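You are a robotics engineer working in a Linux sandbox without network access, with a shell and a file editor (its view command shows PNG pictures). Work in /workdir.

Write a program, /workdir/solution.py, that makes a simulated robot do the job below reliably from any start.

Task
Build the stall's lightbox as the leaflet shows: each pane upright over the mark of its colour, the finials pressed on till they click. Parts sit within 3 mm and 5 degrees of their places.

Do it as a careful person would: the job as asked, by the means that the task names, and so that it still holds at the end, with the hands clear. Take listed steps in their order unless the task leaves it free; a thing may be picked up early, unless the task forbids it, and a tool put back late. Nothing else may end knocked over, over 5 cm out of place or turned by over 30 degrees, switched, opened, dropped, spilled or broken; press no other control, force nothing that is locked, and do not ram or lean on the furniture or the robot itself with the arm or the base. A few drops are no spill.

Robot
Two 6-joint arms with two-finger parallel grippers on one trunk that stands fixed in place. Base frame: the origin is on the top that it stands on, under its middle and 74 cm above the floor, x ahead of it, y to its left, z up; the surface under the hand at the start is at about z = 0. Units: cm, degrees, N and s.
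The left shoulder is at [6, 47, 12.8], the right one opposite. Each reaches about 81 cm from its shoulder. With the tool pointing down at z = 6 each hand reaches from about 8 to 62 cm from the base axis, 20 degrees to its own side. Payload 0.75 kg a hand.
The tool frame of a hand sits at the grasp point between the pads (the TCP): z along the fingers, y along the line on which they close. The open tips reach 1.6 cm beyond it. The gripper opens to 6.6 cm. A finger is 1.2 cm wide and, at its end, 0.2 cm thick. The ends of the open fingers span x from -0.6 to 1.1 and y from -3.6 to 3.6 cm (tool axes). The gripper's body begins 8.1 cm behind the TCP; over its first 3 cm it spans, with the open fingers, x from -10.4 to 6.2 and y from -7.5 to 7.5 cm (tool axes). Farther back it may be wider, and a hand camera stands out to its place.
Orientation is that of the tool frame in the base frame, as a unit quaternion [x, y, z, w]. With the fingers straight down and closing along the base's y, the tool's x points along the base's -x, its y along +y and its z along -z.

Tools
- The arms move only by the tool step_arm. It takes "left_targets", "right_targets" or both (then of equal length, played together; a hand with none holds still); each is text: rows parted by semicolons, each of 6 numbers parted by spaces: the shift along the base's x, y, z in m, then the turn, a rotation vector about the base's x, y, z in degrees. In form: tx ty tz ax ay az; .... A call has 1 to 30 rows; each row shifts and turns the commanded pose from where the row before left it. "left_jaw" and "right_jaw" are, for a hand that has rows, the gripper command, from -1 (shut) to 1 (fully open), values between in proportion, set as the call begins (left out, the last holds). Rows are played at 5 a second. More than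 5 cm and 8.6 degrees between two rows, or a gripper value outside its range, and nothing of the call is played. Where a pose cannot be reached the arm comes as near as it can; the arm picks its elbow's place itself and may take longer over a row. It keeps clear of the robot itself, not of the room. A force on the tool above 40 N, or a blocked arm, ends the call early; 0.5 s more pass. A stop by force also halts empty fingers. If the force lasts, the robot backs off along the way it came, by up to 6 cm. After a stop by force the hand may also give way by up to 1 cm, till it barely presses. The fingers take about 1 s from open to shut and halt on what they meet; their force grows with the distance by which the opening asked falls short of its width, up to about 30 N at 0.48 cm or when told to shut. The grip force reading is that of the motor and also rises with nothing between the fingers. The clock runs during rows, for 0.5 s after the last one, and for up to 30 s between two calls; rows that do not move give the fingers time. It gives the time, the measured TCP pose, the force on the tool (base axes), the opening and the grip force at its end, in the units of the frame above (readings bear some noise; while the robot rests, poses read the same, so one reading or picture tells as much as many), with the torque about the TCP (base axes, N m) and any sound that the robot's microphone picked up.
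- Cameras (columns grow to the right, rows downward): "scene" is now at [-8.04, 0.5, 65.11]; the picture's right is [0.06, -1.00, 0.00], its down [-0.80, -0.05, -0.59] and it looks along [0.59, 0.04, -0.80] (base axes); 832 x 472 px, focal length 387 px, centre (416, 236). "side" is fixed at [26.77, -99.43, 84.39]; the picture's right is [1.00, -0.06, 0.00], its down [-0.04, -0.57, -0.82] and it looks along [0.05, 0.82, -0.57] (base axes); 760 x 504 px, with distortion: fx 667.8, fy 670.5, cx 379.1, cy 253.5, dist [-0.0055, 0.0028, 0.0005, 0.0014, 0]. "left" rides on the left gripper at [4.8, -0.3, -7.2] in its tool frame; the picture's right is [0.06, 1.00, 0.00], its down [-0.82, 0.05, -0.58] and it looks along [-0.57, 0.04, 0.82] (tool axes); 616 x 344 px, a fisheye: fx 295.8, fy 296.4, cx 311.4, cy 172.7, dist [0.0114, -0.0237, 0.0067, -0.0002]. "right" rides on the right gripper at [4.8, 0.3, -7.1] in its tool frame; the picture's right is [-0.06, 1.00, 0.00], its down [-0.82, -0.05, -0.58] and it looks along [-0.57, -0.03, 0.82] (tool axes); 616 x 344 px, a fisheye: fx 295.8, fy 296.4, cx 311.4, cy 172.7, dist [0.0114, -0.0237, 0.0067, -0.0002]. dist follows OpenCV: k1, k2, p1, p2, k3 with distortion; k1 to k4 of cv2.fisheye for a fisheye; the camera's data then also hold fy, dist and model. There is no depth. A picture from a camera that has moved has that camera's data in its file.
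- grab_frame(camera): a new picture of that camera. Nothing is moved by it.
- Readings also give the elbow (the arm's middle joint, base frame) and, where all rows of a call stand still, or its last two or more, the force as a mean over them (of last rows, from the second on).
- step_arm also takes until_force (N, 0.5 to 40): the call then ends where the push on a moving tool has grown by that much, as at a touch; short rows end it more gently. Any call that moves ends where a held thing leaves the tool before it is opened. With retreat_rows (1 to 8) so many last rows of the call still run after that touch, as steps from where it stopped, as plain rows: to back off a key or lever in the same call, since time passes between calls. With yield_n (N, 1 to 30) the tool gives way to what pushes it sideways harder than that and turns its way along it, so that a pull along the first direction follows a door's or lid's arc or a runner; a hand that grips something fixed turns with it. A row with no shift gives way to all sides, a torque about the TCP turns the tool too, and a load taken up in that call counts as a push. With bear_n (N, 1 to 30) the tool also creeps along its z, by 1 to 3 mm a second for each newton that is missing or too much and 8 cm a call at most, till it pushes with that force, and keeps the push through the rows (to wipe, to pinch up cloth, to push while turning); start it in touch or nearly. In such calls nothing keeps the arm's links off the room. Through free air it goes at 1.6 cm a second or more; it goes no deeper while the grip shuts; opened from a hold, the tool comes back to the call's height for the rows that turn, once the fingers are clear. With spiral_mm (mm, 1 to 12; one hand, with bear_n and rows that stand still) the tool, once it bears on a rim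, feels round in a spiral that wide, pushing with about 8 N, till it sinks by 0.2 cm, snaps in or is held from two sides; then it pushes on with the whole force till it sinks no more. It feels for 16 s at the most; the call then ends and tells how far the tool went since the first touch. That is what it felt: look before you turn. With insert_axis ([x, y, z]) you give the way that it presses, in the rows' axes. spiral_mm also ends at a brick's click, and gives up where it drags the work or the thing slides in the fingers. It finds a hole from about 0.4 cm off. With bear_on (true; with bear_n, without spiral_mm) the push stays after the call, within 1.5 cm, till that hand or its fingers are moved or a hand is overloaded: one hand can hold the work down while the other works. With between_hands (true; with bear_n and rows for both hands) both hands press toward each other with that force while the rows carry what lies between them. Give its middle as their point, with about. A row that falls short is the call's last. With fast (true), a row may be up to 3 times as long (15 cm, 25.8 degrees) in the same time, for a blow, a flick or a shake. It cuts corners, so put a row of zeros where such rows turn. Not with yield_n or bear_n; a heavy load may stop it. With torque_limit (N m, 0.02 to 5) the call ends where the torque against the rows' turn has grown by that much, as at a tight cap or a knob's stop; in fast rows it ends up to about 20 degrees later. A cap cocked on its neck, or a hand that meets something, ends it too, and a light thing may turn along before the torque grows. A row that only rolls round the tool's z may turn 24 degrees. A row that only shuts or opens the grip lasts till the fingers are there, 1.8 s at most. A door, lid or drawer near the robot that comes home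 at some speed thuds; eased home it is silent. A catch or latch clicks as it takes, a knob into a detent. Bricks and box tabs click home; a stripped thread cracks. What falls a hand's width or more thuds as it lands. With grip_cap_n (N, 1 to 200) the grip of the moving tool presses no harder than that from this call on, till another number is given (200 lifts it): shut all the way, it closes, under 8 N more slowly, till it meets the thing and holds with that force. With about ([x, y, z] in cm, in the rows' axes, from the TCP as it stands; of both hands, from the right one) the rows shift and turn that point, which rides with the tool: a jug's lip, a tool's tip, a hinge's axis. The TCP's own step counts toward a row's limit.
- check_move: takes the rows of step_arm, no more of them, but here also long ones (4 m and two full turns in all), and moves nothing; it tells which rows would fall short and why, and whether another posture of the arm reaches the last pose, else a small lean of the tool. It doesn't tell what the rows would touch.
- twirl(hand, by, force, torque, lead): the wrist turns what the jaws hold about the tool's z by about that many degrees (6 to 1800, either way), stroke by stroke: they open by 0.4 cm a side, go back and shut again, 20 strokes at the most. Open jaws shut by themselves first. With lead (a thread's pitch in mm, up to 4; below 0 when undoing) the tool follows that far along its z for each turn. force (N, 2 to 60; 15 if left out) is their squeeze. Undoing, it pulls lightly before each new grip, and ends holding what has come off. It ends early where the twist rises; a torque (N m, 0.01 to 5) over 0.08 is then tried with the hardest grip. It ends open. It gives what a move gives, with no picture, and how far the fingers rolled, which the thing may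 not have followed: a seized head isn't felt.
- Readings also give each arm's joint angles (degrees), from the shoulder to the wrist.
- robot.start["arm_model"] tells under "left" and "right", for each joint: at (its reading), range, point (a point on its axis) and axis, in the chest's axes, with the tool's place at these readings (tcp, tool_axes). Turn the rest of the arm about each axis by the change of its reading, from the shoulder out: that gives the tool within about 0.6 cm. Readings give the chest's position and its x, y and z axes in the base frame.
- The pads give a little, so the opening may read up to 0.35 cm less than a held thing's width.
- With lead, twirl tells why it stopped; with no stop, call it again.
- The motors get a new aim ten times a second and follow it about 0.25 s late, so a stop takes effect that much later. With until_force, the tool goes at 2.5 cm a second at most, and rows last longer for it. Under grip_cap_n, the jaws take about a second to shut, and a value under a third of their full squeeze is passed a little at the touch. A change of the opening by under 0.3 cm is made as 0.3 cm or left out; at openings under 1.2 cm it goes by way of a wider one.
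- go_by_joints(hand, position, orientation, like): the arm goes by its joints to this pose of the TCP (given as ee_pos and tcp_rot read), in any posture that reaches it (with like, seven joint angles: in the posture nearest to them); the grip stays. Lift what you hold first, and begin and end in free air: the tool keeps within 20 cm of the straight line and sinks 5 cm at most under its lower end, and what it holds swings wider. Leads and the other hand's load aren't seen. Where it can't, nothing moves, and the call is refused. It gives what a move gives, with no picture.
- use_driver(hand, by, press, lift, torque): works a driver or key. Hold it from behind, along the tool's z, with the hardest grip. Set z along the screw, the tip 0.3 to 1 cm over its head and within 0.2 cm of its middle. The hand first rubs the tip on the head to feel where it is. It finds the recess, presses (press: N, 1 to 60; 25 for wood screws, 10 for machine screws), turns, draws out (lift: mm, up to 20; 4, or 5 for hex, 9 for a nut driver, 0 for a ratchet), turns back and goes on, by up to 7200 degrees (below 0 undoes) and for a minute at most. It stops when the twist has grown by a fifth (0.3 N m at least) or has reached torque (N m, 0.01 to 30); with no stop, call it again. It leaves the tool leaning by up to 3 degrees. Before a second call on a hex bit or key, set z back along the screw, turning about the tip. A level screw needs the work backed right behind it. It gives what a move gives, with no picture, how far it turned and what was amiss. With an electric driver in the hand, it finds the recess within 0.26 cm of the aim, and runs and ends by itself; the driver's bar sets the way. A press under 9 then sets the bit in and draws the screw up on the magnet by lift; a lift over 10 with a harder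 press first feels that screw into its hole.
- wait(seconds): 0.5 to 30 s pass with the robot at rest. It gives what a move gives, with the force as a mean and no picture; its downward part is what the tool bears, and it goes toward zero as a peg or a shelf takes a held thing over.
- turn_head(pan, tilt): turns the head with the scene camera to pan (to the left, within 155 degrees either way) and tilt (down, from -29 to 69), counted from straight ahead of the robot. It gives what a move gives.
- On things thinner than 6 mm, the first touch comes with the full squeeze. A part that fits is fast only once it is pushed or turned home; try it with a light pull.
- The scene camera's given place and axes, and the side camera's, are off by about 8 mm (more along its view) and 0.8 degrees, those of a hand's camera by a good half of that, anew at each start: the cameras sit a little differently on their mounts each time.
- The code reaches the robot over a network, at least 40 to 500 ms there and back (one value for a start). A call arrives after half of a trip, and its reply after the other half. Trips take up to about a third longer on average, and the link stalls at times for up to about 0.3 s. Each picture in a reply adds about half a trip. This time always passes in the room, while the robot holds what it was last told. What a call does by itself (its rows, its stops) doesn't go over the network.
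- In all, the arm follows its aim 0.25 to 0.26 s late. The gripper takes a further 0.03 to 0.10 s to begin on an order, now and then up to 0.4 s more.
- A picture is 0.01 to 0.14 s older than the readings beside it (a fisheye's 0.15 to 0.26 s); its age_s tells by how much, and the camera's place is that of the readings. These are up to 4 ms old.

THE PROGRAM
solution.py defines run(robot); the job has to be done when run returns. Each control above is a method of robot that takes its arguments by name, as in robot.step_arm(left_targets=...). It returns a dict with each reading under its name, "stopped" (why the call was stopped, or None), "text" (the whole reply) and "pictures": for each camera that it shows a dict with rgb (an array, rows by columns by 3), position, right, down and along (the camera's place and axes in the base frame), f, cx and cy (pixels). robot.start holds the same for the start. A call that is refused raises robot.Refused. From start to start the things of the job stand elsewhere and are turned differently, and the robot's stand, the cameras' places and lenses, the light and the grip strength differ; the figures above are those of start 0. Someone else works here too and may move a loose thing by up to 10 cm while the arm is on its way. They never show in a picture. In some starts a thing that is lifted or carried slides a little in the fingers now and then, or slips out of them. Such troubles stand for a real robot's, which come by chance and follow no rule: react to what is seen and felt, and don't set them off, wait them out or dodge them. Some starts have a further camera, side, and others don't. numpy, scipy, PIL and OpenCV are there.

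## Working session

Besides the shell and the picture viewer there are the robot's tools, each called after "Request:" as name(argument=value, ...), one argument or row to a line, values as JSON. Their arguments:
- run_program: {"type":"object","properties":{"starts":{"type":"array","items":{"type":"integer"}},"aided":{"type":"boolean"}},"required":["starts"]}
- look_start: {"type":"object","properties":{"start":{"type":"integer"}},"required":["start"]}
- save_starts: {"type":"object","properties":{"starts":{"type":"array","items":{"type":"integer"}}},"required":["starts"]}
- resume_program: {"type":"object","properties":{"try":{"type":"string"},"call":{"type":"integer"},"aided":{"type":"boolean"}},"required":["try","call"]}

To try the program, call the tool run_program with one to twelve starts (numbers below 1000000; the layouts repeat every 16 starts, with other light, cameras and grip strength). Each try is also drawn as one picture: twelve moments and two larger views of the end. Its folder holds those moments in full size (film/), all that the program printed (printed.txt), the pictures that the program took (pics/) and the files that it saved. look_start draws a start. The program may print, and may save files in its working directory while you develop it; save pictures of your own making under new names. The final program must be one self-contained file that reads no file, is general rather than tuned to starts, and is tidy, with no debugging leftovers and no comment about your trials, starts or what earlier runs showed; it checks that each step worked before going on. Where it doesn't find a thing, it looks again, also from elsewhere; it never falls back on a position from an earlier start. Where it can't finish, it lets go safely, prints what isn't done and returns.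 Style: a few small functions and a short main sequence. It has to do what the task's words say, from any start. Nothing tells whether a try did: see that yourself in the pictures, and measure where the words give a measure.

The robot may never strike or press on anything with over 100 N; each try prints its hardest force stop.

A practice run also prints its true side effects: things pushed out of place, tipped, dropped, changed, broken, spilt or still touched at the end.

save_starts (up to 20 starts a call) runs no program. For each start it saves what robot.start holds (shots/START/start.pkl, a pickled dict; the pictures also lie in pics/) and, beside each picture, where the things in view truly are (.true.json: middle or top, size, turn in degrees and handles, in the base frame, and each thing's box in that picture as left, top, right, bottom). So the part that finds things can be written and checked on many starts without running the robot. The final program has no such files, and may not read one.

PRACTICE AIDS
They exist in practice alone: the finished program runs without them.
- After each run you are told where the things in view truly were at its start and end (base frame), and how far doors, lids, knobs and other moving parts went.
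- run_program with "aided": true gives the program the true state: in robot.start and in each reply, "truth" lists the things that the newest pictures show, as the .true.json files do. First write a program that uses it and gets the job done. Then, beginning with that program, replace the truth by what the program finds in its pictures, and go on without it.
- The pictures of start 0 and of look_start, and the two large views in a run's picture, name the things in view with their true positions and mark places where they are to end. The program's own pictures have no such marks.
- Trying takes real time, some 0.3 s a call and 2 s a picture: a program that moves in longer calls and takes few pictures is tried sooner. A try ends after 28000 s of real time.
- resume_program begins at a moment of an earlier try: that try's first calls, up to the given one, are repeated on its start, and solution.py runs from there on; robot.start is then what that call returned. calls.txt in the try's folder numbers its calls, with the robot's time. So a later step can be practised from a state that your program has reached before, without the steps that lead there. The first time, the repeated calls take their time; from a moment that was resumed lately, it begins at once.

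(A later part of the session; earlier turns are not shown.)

```bash
cd /workdir; cat src/e_bench.py src/f_survey.py
```

```text
# ---------------------------------------------------------------- the workbench

MARGIN = 2.5


class Bench:
    """Both arms and all that is known of the things round them."""

    def __init__(self, robot):
        self.robot = robot
        self.arms = [Arm(robot, name) for name in SIDES]
        self.arms[0].partner, self.arms[1].partner = self.arms[::-1]
        self.plinth, self.parts, self.lost, self.fixtures = Plinth(), [], [], [UNKNOWN]
        self.head, self.snags = np.eye(4), []
        self.random = np.random.default_rng(0)

    def body(self, arm, q=None):
        """The arm's spheres as rows of x, y, z and radius."""
        centres, radii = arm.balls(arm.q if q is None else q)
        return np.c_[centres.reshape(-1, 3), np.tile(radii, len(centres))]

    def building(self, *but):
        return Building([part for part in self.parts if part.placed and part not in but])

    def clicks(self):
        """How many snap joints have been heard to close and not to open again."""
        return sum(arm.clicks for arm in self.arms)

    def loose(self):
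        return [part for part in self.parts if not part.placed]

    def others(self, but):
        return [self.plinth] + [part for part in self.parts if part is not but]

    def lose(self, part, what):
        """Forgets where a part is, so that it is looked for anew."""
        self.parts.remove(part)
        self.lost.append(part)
        raise Trouble('the %s %s' % (part, what))

    def obstacles(self, *but):
        parts = [box for part in self.parts if part not in but for box in part.boxes()]
        return FLOOR + FURNITURE + [(self.arms[0].foot() @ MAST[0], MAST[1])] + self.fixtures + parts

    def room(self, arm, postures, boxes, gap=None, load=None, balls=None, margin=0.0):
        """For each posture, the distance from the arm and its load to the nearest box or sphere.

        The margin swells all of the arm but its fingers.
        """
        if len(postures) > 60:
            return np.concatenate([self.room(arm, postures[k:k + 60], boxes, gap, load, balls, margin)
                                   for k in range(0, len(postures), 60)])
        centres, radii = arm.balls(postures, gap, load)
        radii = radii + margin * (radii >= 1.5)
        free = box_distance(centres, boxes).min(2)
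        if balls is not None:
            free = np.minimum(free, (cdist(centres.reshape(-1, 3), balls[:, :3]) - balls[:, 3] - 1.5).min(1).reshape(free.shape))
        return (free - radii).min(1)

    def apart(self, arm, postures, other_postures, gap):
        """The least distance between the arm and its partner, each in any of its postures."""
        (a, radii), (b, _) = arm.balls(postures, gap), arm.partner.balls(other_postures, gap)
        return min((cdist(p, r) - radii - radii[:, None]).min() for p in a for r in b)

    def route(self, arm, goal):
        """Corners of a way from the arm's aim to a posture that keeps clear of everything, or None."""
        if slack(goal) < 0:
            return None
        boxes, balls = self.obstacles(arm.held), self.body(arm.partner)
        load = arm.held.balls(arm.grip) if arm.held else None
        ends = np.array([arm.aim, goal])
        at_ends, tips = self.room(arm, ends, boxes, load=load, balls=balls), arm.tool(ends)[:, :3, 3]

        def free(a, b):
            way = np.linspace(a, b, int((np.abs(b - a) * [1, 1, 1, 0.4, 0.4, 0.25]).sum() / 3) + 3)
            if slack(way).min() < min(slack(arm.aim), 0) - 0.5:
                return False
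            for part in (way[len(way) // 2::5], way):
                near_end = at_ends - 0.3 + 0.2 * cdist(arm.tool(part)[:, :3, 3], tips)
                if (self.room(arm, part, boxes, load=load, balls=balls) < np.minimum(near_end.min(1), MARGIN)).any():
                    return False
            return True

        def length(way):
            return (np.abs(np.diff(way, axis=0)) * [1, 1, 1, 0.6, 0.6, 0.6]).max(1).sum()

        if free(*ends):
            return [goal]
        trees = [[ends[:1]], [ends[1:]]]
        for attempt in range(500):
            own, far = trees[attempt % 2], trees[1 - attempt % 2]
            way = own[self.random.integers(len(own)) // 2]
            toward = way[-1] + self.random.uniform(0, 0.7) * (far[0][0] - way[-1]) * self.random.uniform(0, 1, 6)
            via = toward + self.random.normal([0, -5, 0, 0, 0, 0], [7, 9, 12, 10, 12, 10]) * self.random.uniform(0.4, 2)
            via = np.clip(via, JOINT_RANGE[:, 0] + [3, 3, 12, 3, 3, 3], JOINT_RANGE[:, 1] - 3)
            if free(way[-1], via):
                own.append(np.vstack([way, via]))
                for back in sorted(far, key=lambda w: length(np.vstack([w, via])))[:3]:
                    if free(via, back[-1]):
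                        whole = list(np.vstack([own[-1], back[::-1]])[::1 - 2 * (attempt % 2)])
                        for k in range(len(whole) - 2, 0, -1):
                            if free(whole[k - 1], whole[k + 1]):
                                del whole[k]
                        return whole[1:]
        return None

    def make_way(self, arm, postures):
        """Parks the other arm if it stands near any of these postures."""
        load = arm.held.balls(arm.grip) if arm.held else None
        if self.room(arm, postures, [block(1, 1, -99, -98)], OPEN, load, self.body(arm.partner)).min() < 2:
            self.park(arm.partner)

    def travel(self, arm, goal, **options):
        way = self.route(arm, goal)
        if way is None and not arm.partner.held and not self.parked(arm.partner):
            self.park(arm.partner)
            way = self.route(arm, goal)
        if way is None:
            raise Trouble('no free way for the %s arm' % arm.name)
        arm.follow(way, **options)

    def rest_posture(self, arm):
        return joints(arm.side, shift(30, 47 * arm.side, 28) @ DOWN)

    def parked(self, arm):
        return np.abs(arm.aim - self.rest_posture(arm)).max() < 2

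    def park(self, arm):
        if not self.parked(arm):
            way = self.route(arm, self.rest_posture(arm))
            if way is None:
                raise Trouble('the %s arm cannot get clear' % arm.name)
            arm.follow(way, opening=None if arm.held else OPEN)

    def look(self, arm):
        """A picture of the arm's camera."""
        picture = self.robot.grab_frame(camera=arm.name)['pictures'][arm.name]
        view = View(picture, arm.tool() @ arm.mount(), np.r_[[0.25] * 3, [0.6] * 3], arm)
        view.balls = self.body(arm.partner)
        view.cover_fingers(arm.mount(), arm.gap)
        if arm.gap > OPEN - 0.2:
            arm.open_view = copy.copy(view)
        return view

    def align(self, view):
        """Shifts a view till what has been built stands out best in it."""
        building, loose = self.building(), self.loose()
        if sum(len(points) for points, _, _ in outline(view, building, loose)) > 60:
            search([view], building, loose, np.eye(3, 6) * 0.35, (0.4, 0.25))
            view.pose = inv(building.pose) @ view.pose

    def visible(self, arm, postures, points, boxes):
        """Which share of the points the camera of an open hand would see from each posture."""
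        view, shares = copy.copy(arm.open_view), []
        view.balls = self.body(arm.partner)
        for view.pose in arm.tool(postures) @ arm.mount():
            shares.append(view.shows(points, boxes).mean())
        return np.array(shares)

    def overview(self):
        """A picture of the scene camera, its pose fitted to the plinth once that is known."""
        picture = self.robot.grab_frame(camera='scene')['pictures']['scene']
        view = View(picture, self.head @ camera_pose(picture), np.r_[0.8, 0.8, 0.8, 0.8, 0.8, 0.8])
        view.balls = np.vstack([self.body(arm) for arm in self.arms])
        return view

    def viewpoints(self, arm, target, distances, elevations, aside=10):
        """Postures in which the arm's camera looks at a point and the arm is clear of things."""
        stands = np.array([turn(0, -90 - e) @ shift(z=-d) @ turn(2, roll) @ turn(0, -aside)
                           for e in elevations for d in distances for roll in range(0, 360, 45)])
        cameras = shift(*target) @ turn(2, np.arange(0, 360, 12.0))[:, None] @ stands
        q = arm.posture(cameras.reshape(-1, 4, 4) @ inv(arm.mount()))
        q = q[slack(q) > 4]
        return q[self.room(arm, q, self.obstacles(), OPEN) > 2] if len(q) else q

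    def look_at(self, points, direction, distances, arms):
        """A picture of these points from about this direction, by the one of these arms that sees them best."""
        target, boxes = points.mean(0), [box for part in self.parts for box in part.boxes()]
        elevations, options = np.minimum(90 - angle(direction, Z) + np.array([-12, 0, 12]), 85), []
        for arm in (arm for arm in arms if not arm.held):
            q = self.viewpoints(arm, target, distances, elevations, 14)
            rays = (arm.tool(q) @ arm.mount())[:, :3, 3] - target
            cost = (norm(rays, axis=1) / 15 + angle(rays, direction) / 25 + 2 / slack(q) + np.abs(q - arm.aim).max(1) / 200
                    - 4 * self.visible(arm, q, points, boxes) + self.random.uniform(0, 0.3, len(q)))
            options += [(c, arm, posture) for c, posture in zip(cost, q)]
        for _, arm, posture in sorted(options, key=lambda option: option[0])[:6]:
            with contextlib.suppress(Trouble):
                self.make_way(arm, posture[None])
                self.travel(arm, posture, opening=OPEN)
                return self.look(arm)
        raise Trouble('no camera gets a view of the spot')

    def inspect(self, points, direction, distances):
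        """A list with a picture of these points, its pose fitted to what has been built; empty if none is to be had."""
        try:
            view = self.look_at(points, direction, distances, self.arms)
        except Trouble:
            return []
        self.align(view)
        adjust([view], [self.building()], self.loose())
        return [view]


# ---------------------------------------------------------------- finding things

def patches(view, paint, z, step=0.25, extent=(30, 60)):
    """Connected patches of a paint, as seen on level z: an array of x and y for each, largest first."""
    cells = grid(step, *extent, 0) + [0, 0, z]
    pixels = view.pixels(cells)
    mask = (sample(view.painted(paint), pixels) > 0.5) & view.frames(pixels)
    count, labels = cv2.connectedComponents(np.uint8(mask).reshape(2 * int(extent[0] / step) + 1, -1))
    return sorted((cells[labels.ravel() == k, :2] for k in range(1, count)), key=len, reverse=True)


def square_pose(patch):
    """Pose of the smallest rectangle round a patch, turned by at most 45 degrees."""
    centre, _, yaw = cv2.minAreaRect(np.float32(patch))
    return shift(*centre) @ turn(2, (yaw + 45) % 90 - 45)


def find_plinth(bench):
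    """Sets the plinth's frame from a scene picture; False if that does not show it."""
    view = bench.overview()
    view.pose, view.spread = shift(-35) @ view.pose, FIXED
    candidates = []
    for patch in patches(view, 'red', PLINTH_TOP)[:5]:
        plinth = Plinth()
        plinth.pose, plinth.spread = square_pose(patch), np.r_[2, 2, 2, 0.01, 0.01, 5]
        search([view], plinth, [], np.vstack([np.diag([1.2, 1.2, 0, 0, 0, 2]), np.r_[1.5 * view.pose[:3, 2], 0, 0, 0]]), (0.5, 0.3, 0.25))
        adjust([view], [plinth], reaches=(3, 2))
        candidates.append(plinth)
    best = max(candidates, key=lambda p: p.support, default=None)
    if best is None or best.fit < 0.4:
        return False
    bench.head = inv(best.pose) @ shift(-35)
    # What lifts the plinth off the table is the camera's error along its view, which the arms do not share.
    for arm in bench.arms:
        arm.base = inv(shift(*-view.pose[:3, 2] * best.pose[2, 3] / view.pose[2, 2]) @ best.pose) @ shift(-35)
    return True


def sight_plinth(bench, view):
    """Keeps a camera pose that was fitted to the plinth, for the calibration of its arm."""
    if bench.plinth.support > 60 and bench.plinth.fit > 0.6:
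        view.arm.sightings.append((view.arm.q, view.pose, view.doubt))
        calibrate(view.arm)
        return True
    return False


def sight_fingers(arm, view):
    own = copy.copy(view)
    own.pose, own.spread, own.balls, own.fingers = np.eye(4), FIXED, np.zeros((0, 4)), 0 * view.fingers
    tips = Fingertips(inv(arm.nominal_mount), arm.gap)
    search([own], tips, [], np.diag([0.5, 0.5, 1, 0, 0, 0]), (0.3, 0.2, 0.12))
    adjust([own], [tips], reaches=(8, 4, 2))
    if tips.fit > 0.7:
        arm.finger_sightings = [(tips.pose, tips.doubt)]


def calibrate_on_plinth(bench, arm):
    """Shows the plinth to the arm's camera from postures that differ widely, and returns these views."""
    options = bench.viewpoints(arm, (0, 0, PLINTH_TOP), (26, 29, 32), (45, 55, 65, 75), 14)
    options = options[bench.room(arm, options, FLOOR, balls=bench.body(arm.partner)) > 5]
    been, views = [arm.aim], []
    for _ in range(8):
        apart = cdist(options * [2, 1, 1, 1, 1, 1], np.array(been) * [2, 1, 1, 1, 1, 1])
        been.append(options[(np.minimum(apart.min(1), 70) - 0.3 * apart[:, -1]).argmax() if been[1:] else apart.argmin()])
        bench.travel(arm, been[-1])
        view = bench.look(arm)
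        seems = Plinth()
        search([view], seems, [], np.diag([1.5, 1.5, 0, 0, 0, 2]), (0.5, 0.4, 0.3))
        view.pose, view.spread = inv(seems.pose) @ view.pose, np.r_[1, 1, 1, 3, 3, 3]
        adjust([view], [bench.plinth], reaches=(8, 5, 3, 2))
        sight_fingers(arm, view)
        if sight_plinth(bench, view):
            views.append(view)
        if len(views) >= 4 and arm.finger_sightings:
            return views
    raise Trouble('the %s camera could not be calibrated' % arm.name)


def tour(bench):
    """Pictures of all the room in which parts may lie."""
    views = []
    for side in (1, -1):
        for x, y, z, slant in ((-13, 10, 1, 0.3), (-12, 27, 1, 0.3), (3, 28, 2, 0.2), (4, 26, 7, 0.9)):
            direction = np.array([-slant, 0, 1]) + bench.random.normal(0, 0.1, 3)
            views += bench.inspect(grid(4, 8, 12, 0) + [x, side * y, z], direction, (27, 32))
    for arm in bench.arms:
        bench.park(arm)
    return views + [bench.overview()]


def retrace(bench):
    """Pictures of where the parts that were lost were last seen, and of the ground there."""
    views = []
    for part, aside in itertools.product(bench.lost, (-0.5, 0.5)):
        below = grid(4, 8, 8, 0) + part.middle * [1, 1, 0] + 2 * Z
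        views += bench.inspect(np.vstack([below, cuboid(part.boxes()[0])]), np.array([-0.4, aside, 1]), (25, 30))
    return views


def read_marks(views):
    """The colour of the mark on each side of the plinth."""
    seen = []
    for Q in QUARTERS:
        points = apply(Q, grid(1, 0, 2, 0) + [6.59, 0, PLINTH_TOP])
        seen.append(np.median(np.vstack([sample(v.rgb, v.pixels(points))[v.shows(points)] for v in views]), axis=0))
    return min(itertools.permutations(COLOURS),
               key=lambda order: norm(np.diff(np.log(np.divide(seen, [PAINTS[colour][1][2] for colour in order])))))


# Points in a part that show one paint from most sides; the first is looked for first.
SIGNS = {
    'roof': [((0, 0, 4.2), 'brass')] + [((x, y, 0.6), 'red') for x in (-6.6, 0, 6.6) for y in (-6.6, 6.6)],
    'pane': [((0, y, z), None) for z in (11.9, 7, 2.6) for y in (-4.6, 4.6)],
    'post': [((x, x, z), 'wood') for z in (8, 4, 13) for x in (-0.5, 0.5)] + [((0, 0, 15), 'brass')],
    'candle': [((0, 0, 5.5), 'flame')],
    'finial': [((0, 0, 1.2), 'brass')],
}
# Points beside a part that do not show that paint.
BESIDE = {
    'roof': [(x, y, 0.6) for x, y in ((-9, 0), (9, 0), (0, -9), (0, 9))],
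    'pane': [(0, y, z) for y, z in ((-6, 11), (6, 11), (-6, 5), (6, 5), (-3, 13.7), (3, 13.7))],
    'post': [(x, y, 8) for x, y in ((-2, 0), (2, 0), (0, -2), (0, 2))],
    'candle': [(x, y, 5.5) for x, y in ((-1.5, 0), (1.5, 0), (0, -1.5), (0, 1.5))],
    'finial': [(0, -2, 1.2), (0, 2, 1.2), (0, 0, -1), (0, 0, 3.4)],
}
KIT = [('roof', None, 1)] + [('pane', colour, 1) for colour in COLOURS] + [('post', None, 4), ('finial', None, 4), ('candle', None, 1)]
SURE, LIKELY = 0.78, 0.6


def merit(part):
    return (part.standing + part.fit / 2) * min(1, part.support / (20 if part.kind == 'finial' else 45))


def lying(kind):
    return shift(z=WIDTH[kind] / 2) @ turn(1, 90)


def ground(points, others):
    """The height of the table, the board, the plinth or the lightbox's roof at each point."""
    slabs = FLOOR + [box for other in others if other.placed for box in other.boxes() if box[1][0] > 7]
    return np.max([(np.abs(points - T[:3, 3]) < half)[:, :2].all(1) * (T[2, 3] + half[2]) for T, half in slabs], axis=0)


def paint_at(views, points, paint):
    """How well the views that frame each point agree that it has this paint."""
    total, count = 0, 2
    for view in views:
        pixels = view.pixels(points)
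        weight = view.frames(pixels)
        total, count = total + weight * sample(view.painted(paint, 1.5), pixels), count + weight
    return total / count


def sharpest(views, points, boxes, count=5):
    """The views that show these points largest."""
    size = [view.shows(points, boxes).mean() * view.focal[0] / norm(points.mean(0) - view.eye) for view in views]
    return [views[k] for k in np.argsort(size)[::-1][:count] if size[k] > 0]


def without(view, boxes):
    """The view with these boxes masked out."""
    view = copy.copy(view)
    view.fingers = view.fingers.copy()
    for T, half in boxes:
        corners = cuboid((T, half + 0.3))
        if angle(corners - view.eye, view.pose[:3, 2]).max() < 75:
            cv2.fillConvexPoly(view.fingers, cv2.convexHull(np.int32(view.pixels(corners))), 1)
    return view


def hunches(views, kind, colour, others):
    """Where the paint suggests such a part: for each of the likeliest spots, the poses that it may have there."""
    signs = [(np.array(point, float), paint or colour) for point, paint in SIGNS[kind]]
    cells, poses = grid(0.5, 32, 52, 0) - 11 * X, []
    cells = cells[box_distance(cells + 2 * Z, FURNITURE[1:]).min(1) > 0.5]
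    cells[:, 2] = ground(cells, others)
    taken = [box for other in others for box in other.boxes()]
    views = [without(view, taken) for view in views]
    for attitude in [np.eye(4)] + [lying(kind)] * (kind != 'roof'):
        anchor = apply(attitude, signs[0][0])
        spots = cells[box_distance(cells + anchor[2] * Z, taken).min(1) > 0.4]
        spots = spots[np.argsort(-paint_at(views, spots + anchor[2] * Z, signs[0][1]))[:800]]
        yaws = np.arange(0, 360, 15.0 if signs[1:] else 30.0 if attitude[2, 2] < 0.5 else 360)
        poses.append((nudge(np.c_[spots, 0 * spots])[:, None] @ turn(2, yaws) @ shift(*-anchor[:2]) @ attitude).reshape(-1, 4, 4))
    poses = np.vstack(poses)
    score = np.mean([paint_at(views, apply(poses, [point])[:, 0], paint) for point, paint in signs], axis=0)
    score -= 0.7 * np.mean([paint_at(views, apply(poses, [point])[:, 0], signs[len(signs) // 2][1]) for point in BESIDE[kind]], axis=0)
    middles = apply(poses, [np.mean([point for point, _ in signs], axis=0)])[:, 0]
    score[box_distance(middles * [1, 1, 0] + 2 * Z, FURNITURE[1:]).min(1) < 1] = 0
    for _ in range(6):
        best = score.argmax()
        if score[best] < 0.05:
            return
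        yield poses[best]
        score[norm(middles - middles[best], axis=1) < 1.8] = 0


def variants(kind, pose, others):
    """Poses that are easily taken for this one."""
    if kind in ('roof', 'pane'):
        return [pose]
    if kind == 'post':
        return pose @ turn(2, np.arange(-30, 60, 15.0))
    sign = np.array(SIGNS[kind][0][0], float)
    spot = apply(pose, sign)[None] * [1, 1, 0]
    spot = shift(*spot[0, :2], ground(spot, others)[0])
    lies = turn(2, np.arange(0, 360, 30.0)) @ shift(-sign[2]) @ lying(kind)
    return spot @ np.vstack([lies, [np.eye(4)]])


def swings(part, sizes):
    """Shifts of these sizes along x, y and z, and turns round them about the part's middle."""
    lever = part.pose[:3, 3] - part.middle
    return np.block([[np.eye(3), np.zeros((3, 3))], [np.cross(np.radians(np.eye(3)), lever), np.eye(3)]]) * np.c_[sizes]


def pin_down(views, kind, colour, pose, others):
    """The part that fits the views best near this pose; `standing` tells how well it stands out."""
    trials = [Part(kind, T, colour) for T in variants(kind, pose, others)]
    corners = np.vstack([cuboid(box) for box in trials[-1].boxes()])
    views = sharpest(views, corners, [box for other in others for box in other.boxes()])
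    shifts = nudge(np.pad(grid(0.25, 1, 1, 0), ((0, 0), (0, 3))))
    for part in trials:
        scores = contrast(views, part, others, shifts @ part.pose, 0.3)
        part.pose, part.standing = shifts[scores.argmax()] @ part.pose, scores.max()
    trials = sorted(trials, key=lambda part: -part.standing)[:3]
    for part in trials:
        tilt = 7 if kind == 'candle' else 3
        part.spread = np.r_[0.4, 0.4, 0.2 if kind in ('candle', 'roof') else 0.06, tilt, tilt, 10]
        search(views, part, others, swings(part, part.spread), (0.5, 0.3, 0.2))
        adjust([copy.copy(view) for view in views], [part], others, (4, 2))
        part.standing = contrast(views, part, others, part.pose[None], 0.3)[0]
    return max(trials, key=merit)


def find(bench, views, kind, colour):
    """The likeliest part of this kind that is not yet known, or None."""
    others = bench.others(None)
    found = [pin_down(views, kind, colour, part.pose, others) for part in bench.lost if (part.kind, part.colour) == (kind, colour)]
    for pose in hunches(views, kind, colour, others):
        part = pin_down(views, kind, colour, pose, others)
        if box_distance(part.middle, [box for other in others for box in other.boxes()]).min() > 0.15:
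            found.append(part)
            if merit(part) > SURE:
                break
    return max(found, key=merit, default=None)


def stripes(view, post, others):
    """For each face of a post: 2 if the view shows a groove's brass floor on it, -1 if it seems to show none, else 0."""
    verdicts, boxes = np.zeros(4), [box for other in others for box in other.boxes()]
    heights = np.arange(3.5, 14, 0.5)
    spine = apply(post.pose, np.outer(heights, Z))
    if norm(spine.mean(0) - view.eye) > 32 or view.shows(spine, boxes).mean() < 0.3:
        return verdicts
    seems = Part('post', post.pose)
    search([view], seems, others, np.diag([0.3, 0.3, 0, 0, 0, 0]), (0.4, 0.25))
    for k, face in enumerate(seems.pose @ QUARTERS):
        points = apply(face, [[0.8, y, z] for z in heights for y in np.linspace(-0.6, 0.6, 9)])
        rows = view.shows(points, boxes).reshape(-1, 9).all(1)
        if abs(heading(apply(inv(face), view.eye))) < 25 and rows.sum() > 4:
            rgb = sample(view.rgb, view.pixels(points)).reshape(-1, 9, 3)[rows] + 0.02
            blue = np.median(np.log(rgb[..., 2] / rgb[..., 0]), axis=0)
            dip = min(blue[:2].max(), blue[-2:].max()) - blue[3:6].min()
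            verdicts[k] = 2 * (dip > 0.3) - 1 * (dip < 0.12)
    return verdicts


def grooved(views, post, others):
    """For each face of a post: 1 if the views tell that it has a groove, -1 if the face opposite has, else 0."""
    votes = sum(stripes(view, post, others) for view in views)
    return np.sign(np.trunc((votes - np.roll(votes, 2)) / 2))


def find_grooves(bench, views, post):
    """Looks at a post's faces till it is known which two have the grooves, and turns its frame to match."""
    others = bench.others(post)
    for attempt in range(8):
        post.pose = pin_down(views, 'post', None, post.pose, others).pose
        verdicts = grooved(views, post, others)
        if verdicts.all():
            post.pose = post.pose @ QUARTERS[(verdicts + np.roll(verdicts, -1)).argmax()]
            post.examined = True
            return
        faces = (post.pose @ QUARTERS)[verdicts == 0]
        face = faces[np.argmax(faces[:, :3, 0] @ unit(np.array([-20, 0, 40]) - post.pose[:3, 3]) + attempt * bench.random.random(len(faces)))]
        aside = 0.25 * np.sign(face[0, 1]) * (-1) ** (attempt + 1)
        views += bench.inspect(apply(face, grid(1, 0, 0, 4) + [1, 0, 10]), face[:3, :3] @ [1, aside, 0.8], (17, 21, 25))
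    raise Trouble('the grooves of a post cannot be made out')


def take_stock(bench):
    """Looks for the parts whose whereabouts are not known."""
    def missing():
        return [(kind, colour) for kind, colour, count in KIT
                for _ in range(count - sum((part.kind, part.colour) == (kind, colour) for part in bench.parts))]

    views = []
    for look_round, enough in ((retrace, SURE), (tour, LIKELY)):
        views += look_round(bench) if missing() else []
        for kind, colour in missing() if views else []:
            part = find(bench, views, kind, colour)
            if part and merit(part) < SURE:
                views += bench.inspect(cuboid(part.boxes()[0]), np.array([-0.7, 0, 1]), (24, 29))
                part = find(bench, views, kind, colour)
            if part and merit(part) > enough:
                bench.parts.append(part)
    if missing():
        raise Trouble('the %s cannot be found' % Part(missing()[0][0], None, missing()[0][1]))
    bench.lost = []
    if bench.fixtures[0] is UNKNOWN:
        bench.fixtures = [box for part in bench.parts for box in part.holder()]
    for post in [part for part in bench.parts if part.kind == 'post' and not part.examined]:
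        find_grooves(bench, views, post)
```

```bash
cd /workdir; cat dev/full.py dev/dbg.py dev/dry.py
```

```text
_choose,_recover,_fill,_find,_stock,_grooves,_put_in,_splay,_bear=choose,recover,fill,find,take_stock,find_grooves,put_in,splay,bear_down
def choose(bench,places):
    t0=time.process_time(); p=_choose(bench,places); T=p.goal@p.grasp
    print('JOB #%d %s %s'%(bench.robot.n,p.part,p.part.pose[:3,3]),p.arm.name,'giver' if p.giver else '','setdown' if p.place is None else '','held' if any(a.held for a in bench.arms) else '','cost %.1f z %.1f tilt %+.0f az %.0f early %d t=%.0f cpu %.0f'%(p.cost,p.grasp[2,3],angle(T[:3,2],-Z)*np.sign(T[2,0]),heading(T[:3,2]),p.early,bench.robot.t,time.process_time()-t0),flush=True)
    return p
def recover(bench,trouble):
    import traceback
    print('   in','/'.join(f.name for f in traceback.extract_tb(sys.exc_info()[2])[1:]),'#%d'%bench.robot.n,[(a.name,a.gap,str(a.held)) for a in bench.arms],flush=True); _recover(bench,trouble)
def take_stock(bench):
    keep(bench,'step',DBG['marks'],DBG['step'],sys._getframe(1).f_locals['places']); _stock(bench)
def find(b,views,kind,colour):
    p=_find(b,views,kind,colour)
    if DBG.get('seen')!=b.robot.n: DBG['seen']=b.robot.n; keep(b,'tour',[light(v) for v in views],b.robot.start.get('truth'))
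    print('   found',kind,colour,p and '%.2f'%merit(p),p and (true_near(b,p) if b.robot.truth else p.pose[:3,3])); return p
def find_grooves(bench,views,post):
    n=len(views); _grooves(bench,views,post); print('   grooves',len(views)-n,true_near(bench,post) if bench.robot.truth else heading(post.pose[:,0]))
def put_in(bench,plan):
    _put_in(bench,plan); print('DONE',plan.part,tru(bench,plan.part) if bench.robot.truth else '','t=%.0f'%bench.robot.t,flush=True)
def splay(bench,plan,views):
    s=_splay(bench,plan,views); print('   splay %.2f'%s); return s
def bear_down(arm):
    T,q,aim,n=arm.tool(),arm.q,arm.aim,arm.robot.n; r=_bear(arm)
    J=np.array([gap_between(arm.tool(),arm.tool(arm.q+0.01*e))/0.01 for e in np.eye(6)]).T
    print('   pressed',arm.name,'held' if arm.held else 'astride',arm.force,r,'steps',arm.robot.n-n,'moved',gap_between(T,arm.tool()),'lag',arm.aim-arm.q,'tau',arm.force@J[:3]*0.573); return r
import resource
RESUME=None
LAST=99
WATCH=7000
def run(robot):
    watchdog(WATCH); t0=time.time()
    if RESUME: bench,(marks,first,places)=resume(robot,RESUME); DBG['bench']=bench
    else:
        bench=DBG['bench']=begin(robot); first=0; places=None
    try:
        if not RESUME: marks=get_bearings(bench); print(marks,'t=%.0f'%bench.robot.t)
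        for k,step in list(enumerate(leaflet(marks)))[first:LAST]:
            DBG['marks'],DBG['step']=marks,k
            fill(bench,places if places and k==first else step)
        press_home(bench); print('The lightbox is built.')
    except Trouble as trouble: print('Gave up:',trouble)
    stand_back(bench); print('END t=%.0f real %.0f cpu %.0f MB %d'%(bench.robot.t,time.time()-t0,time.process_time(),resource.getrusage(0).ru_maxrss/1024))


# ======== practice-only helpers
import pickle, time, faulthandler, threading, os, sys
np.set_printoptions(suppress=True,linewidth=200,precision=2)
def watchdog(seconds):
    def bark():
        print('WATCHDOG', flush=True); faulthandler.dump_traceback(file=sys.stdout); sys.stdout.flush()
        import _thread; _thread.interrupt_main()
        k=threading.Timer(20, lambda: os._exit(3)); k.daemon=True; k.start()
    t = threading.Timer(seconds, bark); t.daemon = True; t.start(); return t
class Spy:
    def __init__(s,robot): s.r=robot; s.start=robot.start; s.Refused=robot.Refused; s.last=robot.start; s.n=0; s.truth=robot.start.get('truth'); s.t=0; s.log=[]
    def __getattr__(s,k):
        if k=='C': return None
        f=getattr(s.r,k)
        def g(**a):
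            r=f(**a); s.n+=1; s.truth=r.get('truth',s.truth); s.t=r.get('time_s',s.t)
            if 'time_s' in r:
                s.last=r
                extra=[l for l in r['text'].split('\n') if not l.startswith(('time_s','left_','right_','chest','head','left joints','right joints'))]
                extra=[l for l in extra if not l.startswith(('stops so far','stopped in'))]
                if extra or r['stopped']: print('   #%d t=%.0f'%(s.n,s.t),r['stopped'] or '',extra)
            return r
        return g
def true_things(bench,name):
    tr=bench.robot.truth; C=np.array(bench.robot.C)
    return [(np.array(t['centre'])-[C[0],C[1],0],t['yaw'],t['tilt']) for t in tr if name in t['name']]
def true_near(bench,part):
    c=apply(part.pose,[0,0,{'post':8.05,'pane':6.25,'roof':2.7,'finial':1.3,'candle':3.35}[part.kind]])
    L=true_things(bench,part.kind)
    if not L: return 'no truth'
    t=min(L,key=lambda t:norm(t[0]-c))
    return '%s true %s yaw %d tilt %d | est-true %s yaw %.1f tilt %.1f'%(part,t[0],t[1],t[2],c-t[0],heading(part.pose[:,0]),angle(part.pose[:3,2],Z))
def snap(bench,view,things,label='',s=1.5):
    bench.snaps=getattr(bench,'snaps',0)+1
    cv2.imwrite('s%03d_%s.jpg'%(bench.snaps,label.replace(' ','_')),draw(view,things,[bench.plinth]+bench.parts,s=s,label='%d %s'%(bench.snaps,label)),[cv2.IMWRITE_JPEG_QUALITY,88])
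class Pk(pickle.Pickler):
    def persistent_id(s,o):
        if isinstance(o,type) and o.__module__=='<run_path>': return o.__name__
        if isinstance(o,Spy): return 'None'
        if isinstance(o,np.ndarray) and o.dtype==np.float32 and o.ndim==3: return 'blank'
def keep(bench,label,*objs):
    bench.kept=getattr(bench,'kept',0)+1
    with open('k%03d_%s_c%d.pkl'%(bench.kept,label,bench.robot.n),'wb') as f: Pk(f).dump((bench,bench.robot.truth,getattr(bench.robot,'C',None),objs))
def truth_parts(bench):
    out=[]
    for t in bench.robot.start['truth']:
        k=t['name'].split()[-1]
        if k not in BLOCKS: continue
        c=np.array(t['centre'])-[bench.robot.C[0],bench.robot.C[1],0]
        if k=='finial': T=shift(*c)@turn(2,t['yaw']-90)@turn(1,90)@shift(z=-1.3)
        else: T=shift(*c)@turn(2,t['yaw']+(90 if k=='pane' else 0))@shift(z=-t['size'][2]/2)
        out.append(Part(k,T,t['name'].split()[0] if k=='pane' else None))
    return out
def begin(robot):
    spy=Spy(robot); bench=Bench(spy)
    if spy.truth: spy.C=[t for t in spy.truth if 'plinth' in t['name']][0]['centre']
    return bench
class Upk(pickle.Unpickler):
    def persistent_load(s,n): return None if n=='None' else np.zeros((344,616,3),'f4') if n=='blank' else globals()[n]
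def resume(robot,path):
    bench,truth,C,objs=Upk(open(path,'rb')).load()
    spy=Spy(robot); spy.C=C; spy.truth=spy.truth or truth; spy.n=int(path.split('_c')[-1][:-4]); bench.robot=spy
    for a in bench.arms:
        a.robot=spy
        if getattr(a,'open_view',None) is None: a.open_view=View(pickle.load(open('/workdir/shots/0/start.pkl','rb'))['pictures'][a.name],a.tool()@a.mount(),np.ones(6),a); a.open_view.cover_fingers(a.mount(),OPEN)
    return bench,objs
def tru(bench,part):
    c=apply(part.pose,[0,0,{'post':8.05,'pane':6.25,'roof':2.7,'finial':1.3,'candle':3.35}[part.kind]])
    return min(true_things(bench,part.kind),key=lambda t:norm(t[0]-c))
_adjust=adjust; DBG=dict(bench=None,tag='',snap=True)
class PkV(Pk):
    pass
def light(v):
    v=copy.copy(v); v.maps={}; return v
def adjust(views,things,others=(),reaches=(6,3,2)):
    b=DBG['bench']; real=[t for t in things if isinstance(t,Part)]
    if b is None or not real or sys._getframe(1).f_code.co_name not in ('sight','measure'): return _adjust(views,things,others,reaches)
    before=[t.pose for t in list(views)+list(things)]; _adjust(views,things,others,reaches); p=real[0]
    who=sys._getframe(2).f_code.co_name; b.snaps=getattr(b,'snaps',0)+1
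    print(' [%d] #%d %s %s fit %.2f/%d moved %s'%(b.snaps,b.robot.n,who,true_near(b,p) if b.robot.truth else '%s at %s'%(p,p.pose[:3,3]),p.fit,p.support,gap_between(before[len(views)+list(things).index(p)],p.pose)))
    ims=[draw(v,things,[b.plinth]+b.parts,s=1,label='%d %s %s'%(b.snaps,who,v.arm.name if v.arm else 'scene'))[:344,:616] for v in views]
    cv2.imwrite('s%03d_%s.jpg'%(b.snaps,p.kind),np.hstack(ims),[cv2.IMWRITE_JPEG_QUALITY,85])
    vs=[light(v) for v in views]
    for v,T in zip(vs,before): v.fitted=v.pose; v.pose=T
    with open('v%03d_%s.pkl'%(b.snaps,p.kind),'wb') as f: Pk(f).dump((b,b.robot.truth,getattr(b.robot,'C',None) if b.robot.truth else None,(vs,list(things),before[len(views):])))
_vinit=View.__init__
def vinit(self,picture,pose,spread,arm=None):
    _vinit(self,picture,pose,spread,arm); b=DBG['bench']
    if b: self.tag='%03d_%s'%(b.robot.n+1,arm.name if arm else 'scene')
View.__init__=vinit
def _pid(s,o):
    if isinstance(o,type) and o.__module__=='<run_path>': return o.__name__
    if isinstance(o,Spy): return 'None'
    if isinstance(o,np.ndarray) and o.dtype==np.float32 and o.ndim>=2 and o.size>1e5: return 'blank'
Pk.persistent_id=_pid
# kinematic dry run: arms go exactly where told, vision is stubbed
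exec(open('/workdir/dev/lib.py').read())
import traceback
ROWS=[0]; B=[None]
def play(self,postures,opening=None,**o):
    postures=np.array(postures)
    if (slack(postures)<-3).any(): raise Trouble('out of reach')
    ROWS[0]+=len(postures)+2.5+1.5
    self.q=self.aim=np.array(postures[-1],float)
    if self.held: self.held.pose=self.tool()@self.grip
    if opening is not None: self.gap=opening if opening>0 else WIDTH[B[0].cur.kind]-0.1
Arm.play=play
FRICTION=FRICTION*0
def sight(bench,arm,part,aside=()): bench.cur=part; return True
def splay(*a): return 0
Bench.align=lambda s,v: None
Bench.look=lambda s,a: copy.copy(a.open_view)
_adj=adjust
def adjust(*a,**k): pass
def measure(self):
    self.move_on(self.pairs[self.station]); return True
Watch.measure=measure
def bear_down(arm):
    for a in B[0].arms: a.clicked=True
def take_stock(b): pass
_choose=choose; out=[]
def choose(b,places):
    p=_choose(b,places); T=p.goal@p.grasp
    out.append('%s%s%s %.1f/%d%s'%(str(p.part)[:3],'>' if p.giver else '_' if p.place is None else ' ',p.arm.name[0].upper(),p.cost,angle(T[:3,2],-Z),'e%d'%p.early if p.early else '')); return p
_recover=recover
def recover(b):
    out.append('!!'+str(sys.exc_info()[1])+' @'+'/'.join(f.name for f in traceback.extract_tb(sys.exc_info()[2])[1:])); _recover(b)
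def dry(s):
    b,C=ideal(s); B[0]=b; ROWS[0]=0; out.clear(); t0=time.time(); st=b.robot.start
    b.fixtures=[(part.pose @ HOLDERS[part.kind][0], HOLDERS[part.kind][1]) for part in b.parts if part.kind in HOLDERS]
    for a in b.arms:
        a.q=a.aim=b.rest_posture(a); a.gap=OPEN
        a.open_view=View(st['pictures'][a.name],a.tool()@a.mount(),np.ones(6),a); a.open_view.cover_fingers(a.mount(),OPEN)
    try:
        for g in leaflet(('yellow','pink','green','orange')): fill(b,g)
    except Trouble as t: out.append('GAVE UP')
    _print(s,'y%d'%C[1],' | '.join(out),'cpu %.0fs robot %.0fs'%(time.time()-t0,ROWS[0]/5),flush=True)
    return b
_print=print
if __name__=='__main__':
    print=lambda *a,**k: None
    for s in map(int,sys.argv[1:]): dry(s)
```

```bash
cd /workdir; grep -n "pop\|snap\|pressed\|JOB.*finial\|DONE finial" runs/031_start7[1257]/printed.txt | cut -c1-260
```

```text
runs/031_start71/printed.txt:105:JOB #574 finial [-14.87 -12.23   1.64] right    cost 2.0 z 1.6 tilt +50 az 90 early 0 t=1384 cpu 1
runs/031_start71/printed.txt:110:   #616 t=1486  ['heard: snap']
runs/031_start71/printed.txt:111:   pressed right held [-1.2 -1.5 13.9] True steps 6 moved [ 0.07  0.04 -0.28  0.35 -0.3  -0.14] lag [-0.07  1.25  1.26  0.3   0.07 -1.34] tau [ 0.02 -8.26 -5.18  1.52 -0.44  0.  ]
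runs/031_start71/printed.txt:112:DONE finial (array([ 5.5, -5.5, 18.6]), -166.0, 0) t=1493
runs/031_start71/printed.txt:113:JOB #619 finial [ -7.05 -24.34   1.67] right  setdown  cost 4.0 z 0.9 tilt -0 az -15 early 0 t=1493 cpu 4
runs/031_start71/printed.txt:115:JOB #634 finial [-13.   -24.     1.65] left    cost 1.9 z 1.6 tilt +50 az -80 early 0 t=1534 cpu 1
runs/031_start71/printed.txt:121:JOB #654 finial [-13.11 -24.53   1.59] left    cost 1.9 z 1.6 tilt +50 az -80 early 0 t=1585 cpu 1
runs/031_start71/printed.txt:126:   #693 t=1680  ['heard: snap']
runs/031_start71/printed.txt:127:   pressed left held [ 0.3  0.3 13.8] True steps 5 moved [ 0.04 -0.07 -0.21 -0.57 -0.04  0.21] lag [-0.97  1.84  4.36  3.62 -1.46 -6.93] tau [-0.21 -6.75 -5.32  1.46 -0.55  0.  ]
runs/031_start71/printed.txt:128:DONE finial (array([ 5.4,  5.5, 18.6]), 8.0, 0) t=1686
runs/031_start71/printed.txt:129:JOB #696 finial [ -7.52 -34.79   1.65] right    cost 2.6 z 1.9 tilt -70 az 100 early 0 t=1686 cpu 1
runs/031_start71/printed.txt:134:JOB #712 finial [-12.38 -28.99   1.68] right    cost 2.2 z 2.1 tilt -60 az 100 early 0 t=1726 cpu 1
runs/031_start71/printed.txt:139:   #757 t=1827  ['heard: snap']
runs/031_start71/printed.txt:140:   pressed right held [-0.2 -1.5 19.7] True steps 8 moved [ 0.02  0.08 -0.35  0.53 -0.25  0.02] lag [ 0.    1.82  1.95 -1.77 -0.74 -0.44] tau [ -0.29 -10.43  -7.3    2.44   0.19   0.  ]
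runs/031_start71/printed.txt:141:DONE finial (array([-5.5, -5.4, 18.6]), -140.0, 0) t=1834
runs/031_start71/printed.txt:142:JOB #760 finial [-13.73  -8.42   1.64] right  setdown  cost 4.2 z 0.5 tilt +20 az 120 early 0 t=1834 cpu 2
runs/031_start71/printed.txt:144:JOB #779 finial [-13.   -24.     1.65] left    cost 1.8 z 2.2 tilt -50 az -90 early 0 t=1894 cpu 1
runs/031_start71/printed.txt:149:   #819 t=1995  ['heard: snap']
runs/031_start71/printed.txt:150:   pressed left held [-1.1  2.3 19.8] True steps 6 moved [ 0.05 -0.07 -0.13 -0.47 -0.4   0.3 ] lag [ 0.11  2.21  3.08 -2.81 -1.73 -1.26] tau [-0.24 -8.4  -6.78  2.09 -0.08  0.  ]
runs/031_start71/printed.txt:151:DONE finial (array([-5.5,  5.4, 18.6]), -2.0, 0) t=2002
runs/031_start72/printed.txt:108:JOB #632 finial [-11.43 -22.26   1.64] right    cost 2.1 z 2.2 tilt -50 az 90 early 0 t=1630 cpu 1
runs/031_start72/printed.txt:113:   #677 t=1742  ['heard: snap']
runs/031_start72/printed.txt:114:   pressed right held [-1.6  0.  15.8] True steps 7 moved [ 0.03 -0.01 -0.23  0.48  0.07 -0.56] lag [ 0.82  1.18  2.7  -2.2  -1.99  0.11] tau [ 0.71 -8.8  -5.92  1.93 -0.35  0.  ]
runs/031_start72/printed.txt:115:DONE finial (array([ 5.5, -5.5, 18.6]), -180.0, 0) t=1749
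runs/031_start72/printed.txt:116:JOB #680 finial [-19.54 -22.13   0.88] left  setdown  cost 4.0 z 0.2 tilt +40 az -150 early 0 t=1749 cpu 3
runs/031_start72/printed.txt:118:JOB #696 finial [-13.    24.     1.65] left    cost 1.6 z 1.6 tilt +50 az -80 early 0 t=1796 cpu 1
runs/031_start72/printed.txt:123:   #738 t=1898  ['heard: snap']
runs/031_start72/printed.txt:124:   pressed left held [ 0.5  1.8 23.1] True steps 10 moved [ 0.07 -0.08 -0.38 -0.43 -0.48 -0.11] lag [-0.43  3.21  2.79  0.47  0.45 -3.06] tau [ -0.84 -11.99  -8.96   2.31  -0.91   0.  ]
runs/031_start72/printed.txt:125:DONE finial (array([ 5.4,  5.5, 18.6]), 0.0, 0) t=1905
runs/031_start72/printed.txt:126:JOB #741 finial [-10.48 -36.23   1.64] right    cost 3.9 z 0.9 tilt +90 az 40 early 0 t=1905 cpu 3
runs/031_start72/printed.txt:131:   #789 t=2032  ['heard: snap']
runs/031_start72/printed.txt:132:   pressed right held [ 1.9 -2.8 27.2] True steps 11 moved [ 0.07  0.03 -0.84  0.47 -0.33  0.  ] lag [ 0.65  4.26  2.4  -1.11 -0.09  2.46] tau [ -1.47 -13.31  -9.22  -1.36   5.25   0.  ]
runs/031_start72/printed.txt:133:   #790 t=2034  ['heard: pop']
runs/031_start72/printed.txt:134:DONE finial (array([-5.6, -5.3, 18.7]), 123.0, 0) t=2040
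runs/031_start72/printed.txt:135:JOB #792 finial [-17.82   1.68   0.82] left  setdown  cost 4.8 z 1.2 tilt -0 az 15 early 0 t=2040 cpu 2
runs/031_start72/printed.txt:140:JOB #812 finial [-17.68   1.76   0.86] left  setdown  cost 4.8 z 1.2 tilt +10 az 150 early 0 t=2102 cpu 2
runs/031_start72/printed.txt:145:JOB #831 finial [-17.62   1.67   0.82] left  setdown  cost 4.8 z 1.2 tilt -0 az 15 early 0 t=2160 cpu 2
runs/031_start72/printed.txt:150:JOB #851 finial [-17.74   1.58   0.87] left  setdown  cost 4.8 z 1.2 tilt +10 az 150 early 0 t=2217 cpu 2
runs/031_start72/printed.txt:155:JOB #870 finial [-17.71   1.84   0.83] left  setdown  cost 4.8 z 1.2 tilt +10 az 150 early 0 t=2272 cpu 2
runs/031_start72/printed.txt:160:JOB #890 finial [-17.65   1.91   0.84] left  setdown  cost 4.8 z 1.2 tilt +10 az 150 early 0 t=2334 cpu 2
runs/031_start72/printed.txt:165:JOB #910 finial [-17.83   1.95   0.86] left  setdown  cost 4.8 z 1.2 tilt -0 az 15 early 0 t=2392 cpu 2
runs/031_start72/printed.txt:170:JOB #930 finial [-17.8    1.93   0.85] left  setdown  cost 4.8 z 1.2 tilt -0 az 15 early 0 t=2449 cpu 2
runs/031_start72/printed.txt:175:JOB #949 finial [-17.76   2.11   0.86] left  setdown  cost 4.8 z 1.2 tilt -0 az 15 early 0 t=2506 cpu 2
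runs/031_start72/printed.txt:180:JOB #968 finial [-17.75   2.25   0.86] left  setdown  cost 4.8 z 1.2 tilt -0 az 15 early 0 t=2563 cpu 2
runs/031_start72/printed.txt:185:JOB #988 finial [-17.76   2.     0.86] left  setdown  cost 4.8 z 1.2 tilt +10 az 150 early 0 t=2623 cpu 2
runs/031_start72/printed.txt:190:JOB #1008 finial [-17.86   2.09   0.87] left  setdown  cost 4.8 z 1.2 tilt -0 az 15 early 0 t=2686 cpu 2
runs/031_start72/printed.txt:195:JOB #1029 finial [-18.     2.19   0.83] left  setdown  cost 4.8 z 1.2 tilt -0 az 15 early 0 t=2756 cpu 2
runs/031_start72/printed.txt:200:JOB #1050 finial [-17.9    2.5    0.83] left  setdown  cost 4.8 z 1.2 tilt -0 az 15 early 0 t=2823 cpu 2
runs/031_start75/printed.txt:113:JOB #662 finial [-11.72 -35.53   1.64] right    cost 2.2 z 2.1 tilt -60 az 90 early 0 t=1709 cpu 1
runs/031_start75/printed.txt:118:   #698 t=1790  ['heard: snap']
runs/031_start75/printed.txt:119:   pressed right held [ 0.  -0.9 11. ] True steps 4 moved [ 0.03  0.04 -0.2   0.45  0.16 -0.29] lag [ 0.25  0.03  1.86 -1.42 -1.71 -0.7 ] tau [-0.31 -5.99 -4.16  1.39  0.1   0.  ]
runs/031_start75/printed.txt:120:DONE finial (array([ 5.5, -5.5, 18.6]), -179.0, 0) t=1797
runs/031_start75/printed.txt:121:JOB #701 finial [-5.29 12.22  1.62] left    cost 2.0 z 2.2 tilt -50 az -80 early 0 t=1797 cpu 1
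runs/031_start75/printed.txt:126:JOB #710 finial [-7.13 20.71  1.7 ] left    cost 1.6 z 1.6 tilt +50 az -80 early 0 t=1822 cpu 1
runs/031_start75/printed.txt:131:   #754 t=1936  ['heard: snap']
runs/031_start75/printed.txt:132:   pressed left held [ 1.6  1.6 20.4] True steps 9 moved [ 0.13 -0.   -0.38 -0.75 -0.31 -0.02] lag [ 0.13  3.18  2.01  1.33  0.81 -2.91] tau [ -1.2  -10.5   -8.03   1.56  -1.56   0.  ]
runs/031_start75/printed.txt:133:DONE finial (array([ 5.4,  5.5, 18.6]), 11.0, 0) t=1943
runs/031_start75/printed.txt:134:JOB #757 finial [ -5.55 -24.3    1.62] right    cost 2.4 z 1.6 tilt +50 az 100 early 0 t=1943 cpu 1
runs/031_start75/printed.txt:140:JOB #774 finial [ -5.99 -24.86   1.63] right    cost 2.3 z 1.6 tilt +50 az 100 early 0 t=1987 cpu 1
runs/031_start75/printed.txt:145:   #813 t=2080  ['heard: snap']
runs/031_start75/printed.txt:146:   pressed right held [-0.4 -1.9 15.9] True steps 6 moved [-0.03  0.03 -0.31  0.45 -0.04 -0.04] lag [-0.02  1.66  1.25 -1.51  0.45 -0.99] tau [-0.3  -7.74 -5.62  1.66 -0.24  0.  ]
runs/031_start75/printed.txt:147:DONE finial (array([-5.5, -5.5, 18.6]), 139.0, 0) t=2086
runs/031_start75/printed.txt:148:JOB #816 finial [-13.58  -7.84   1.6 ] right  setdown  cost 4.3 z 0.5 tilt +20 az 180 early 0 t=2086 cpu 2
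runs/031_start75/printed.txt:150:JOB #834 finial [-13.   -24.     1.65] right    cost 1.8 z 1.6 tilt +50 az 30 early 0 t=2144 cpu 1
runs/031_start75/printed.txt:155:   #875 t=2236  ['heard: snap']
runs/031_start75/printed.txt:156:   pressed right held [ 0.1  0.7 17.6] True steps 7 moved [ 0.04  0.05 -0.14  0.45 -0.49  0.4 ] lag [-0.18  0.94  2.55  1.64 -1.1  -0.34] tau [  0.12 -10.21  -7.2   -2.02  -0.98   0.  ]
runs/031_start75/printed.txt:157:DONE finial (array([-5.5,  5.6, 18.6]), 119.0, 0) t=2242
runs/031_start77/printed.txt:110:JOB #588 finial [-21.79 -23.21   0.86] right    cost 1.8 z 2.2 tilt -50 az 90 early 0 t=1344 cpu 1
runs/031_start77/printed.txt:115:   #628 t=1427  ['heard: snap']
runs/031_start77/printed.txt:116:   pressed right held [ 0.8 -0.7 19. ] True steps 7 moved [ 0.08  0.06 -0.14  0.4  -0.28  0.06] lag [ 0.16  1.43  1.75 -1.13 -0.38 -0.25] tau [-0.58 -9.74 -7.1   2.35 -0.56  0.  ]
runs/031_start77/printed.txt:117:DONE finial (array([ 5.5, -5.5, 18.6]), 164.0, 0) t=1433
runs/031_start77/printed.txt:118:JOB #631 finial [ -8.51 -35.1    1.66] right  setdown  cost 4.2 z 0.2 tilt +40 az 60 early 0 t=1433 cpu 3
runs/031_start77/printed.txt:124:JOB #649 finial [ -9.29 -35.08   1.59] right  setdown  cost 4.2 z 0.2 tilt +40 az 60 early 0 t=1473 cpu 4
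runs/031_start77/printed.txt:126:JOB #665 finial [-13.    18.     1.65] left    cost 1.6 z 1.6 tilt +50 az -80 early 0 t=1513 cpu 1
runs/031_start77/printed.txt:131:   #707 t=1604  ['heard: snap']
runs/031_start77/printed.txt:132:   pressed left held [-0.9  1.6 11.2] True steps 5 moved [ 0.01 -0.07 -0.18 -0.44 -0.29  0.01] lag [-0.77  2.2   1.51  4.41  0.18 -5.47] tau [-0.2  -6.39 -4.26  0.9  -0.59  0.  ]
runs/031_start77/printed.txt:133:DONE finial (array([ 5.5,  5.5, 18.6]), 45.0, 0) t=1610
runs/031_start77/printed.txt:134:JOB #710 finial [-14.56  -8.44   1.7 ] right    cost 2.5 z 1.2 tilt +70 az 100 early 0 t=1610 cpu 1
runs/031_start77/printed.txt:139:   #746 t=1683  ['heard: snap']
runs/031_start77/printed.txt:140:   pressed right held [-1.4 -2.5 13.5] True steps 4 moved [ 0.04  0.06 -0.34  0.66 -0.05 -0.13] lag [ 0.36  0.78  1.59 -0.3  -0.61 -2.59] tau [-0.15 -5.86 -3.75  1.69  1.53  0.  ]
runs/031_start77/printed.txt:141:DONE finial (array([-5.5, -5.5, 18.6]), -173.0, 0) t=1689
runs/031_start77/printed.txt:142:JOB #749 finial [-18.03 -24.27   0.89] right  setdown  cost 4.7 z 1.5 tilt -0 az 163 early 0 t=1689 cpu 2
runs/031_start77/printed.txt:144:JOB #766 finial [-13.   -24.     1.65] right    cost 1.7 z 2.2 tilt -50 az 10 early 0 t=1728 cpu 1
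runs/031_start77/printed.txt:148:JOB #770 finial [-12.61 -23.3    1.63] right    cost 1.8 z 1.6 tilt +50 az 10 early 0 t=1735 cpu 1
runs/031_start77/printed.txt:155:JOB #802 finial [-5.43  5.43 19.8 ] right   held cost 1.5 z 1.6 tilt +49 az 11 early 0 t=1808 cpu 1
runs/031_start77/printed.txt:162:JOB #833 finial [-5.34  5.43 19.72] right   held cost 3.0 z 1.7 tilt +50 az 10 early 0 t=1864 cpu 1
runs/031_start77/printed.txt:165:   #859 t=1910  ['heard: pop']
runs/031_start77/printed.txt:166:   pressed right held [-4.5 -1.7 33.4] False steps 17 moved [-0.01  0.08 -2.06  0.45 -0.48  0.17] lag [-0.81  3.7   2.21  3.82  0.13  0.7 ] tau [  1.77 -17.72 -11.25  -4.48   0.33   0.  ]
runs/031_start77/printed.txt:167:   #866 t=1920  ['heard: snap']
runs/031_start77/printed.txt:169:DONE finial (array([-7.1,  5.1, 18.1]), 97.0, 90) t=1935
```

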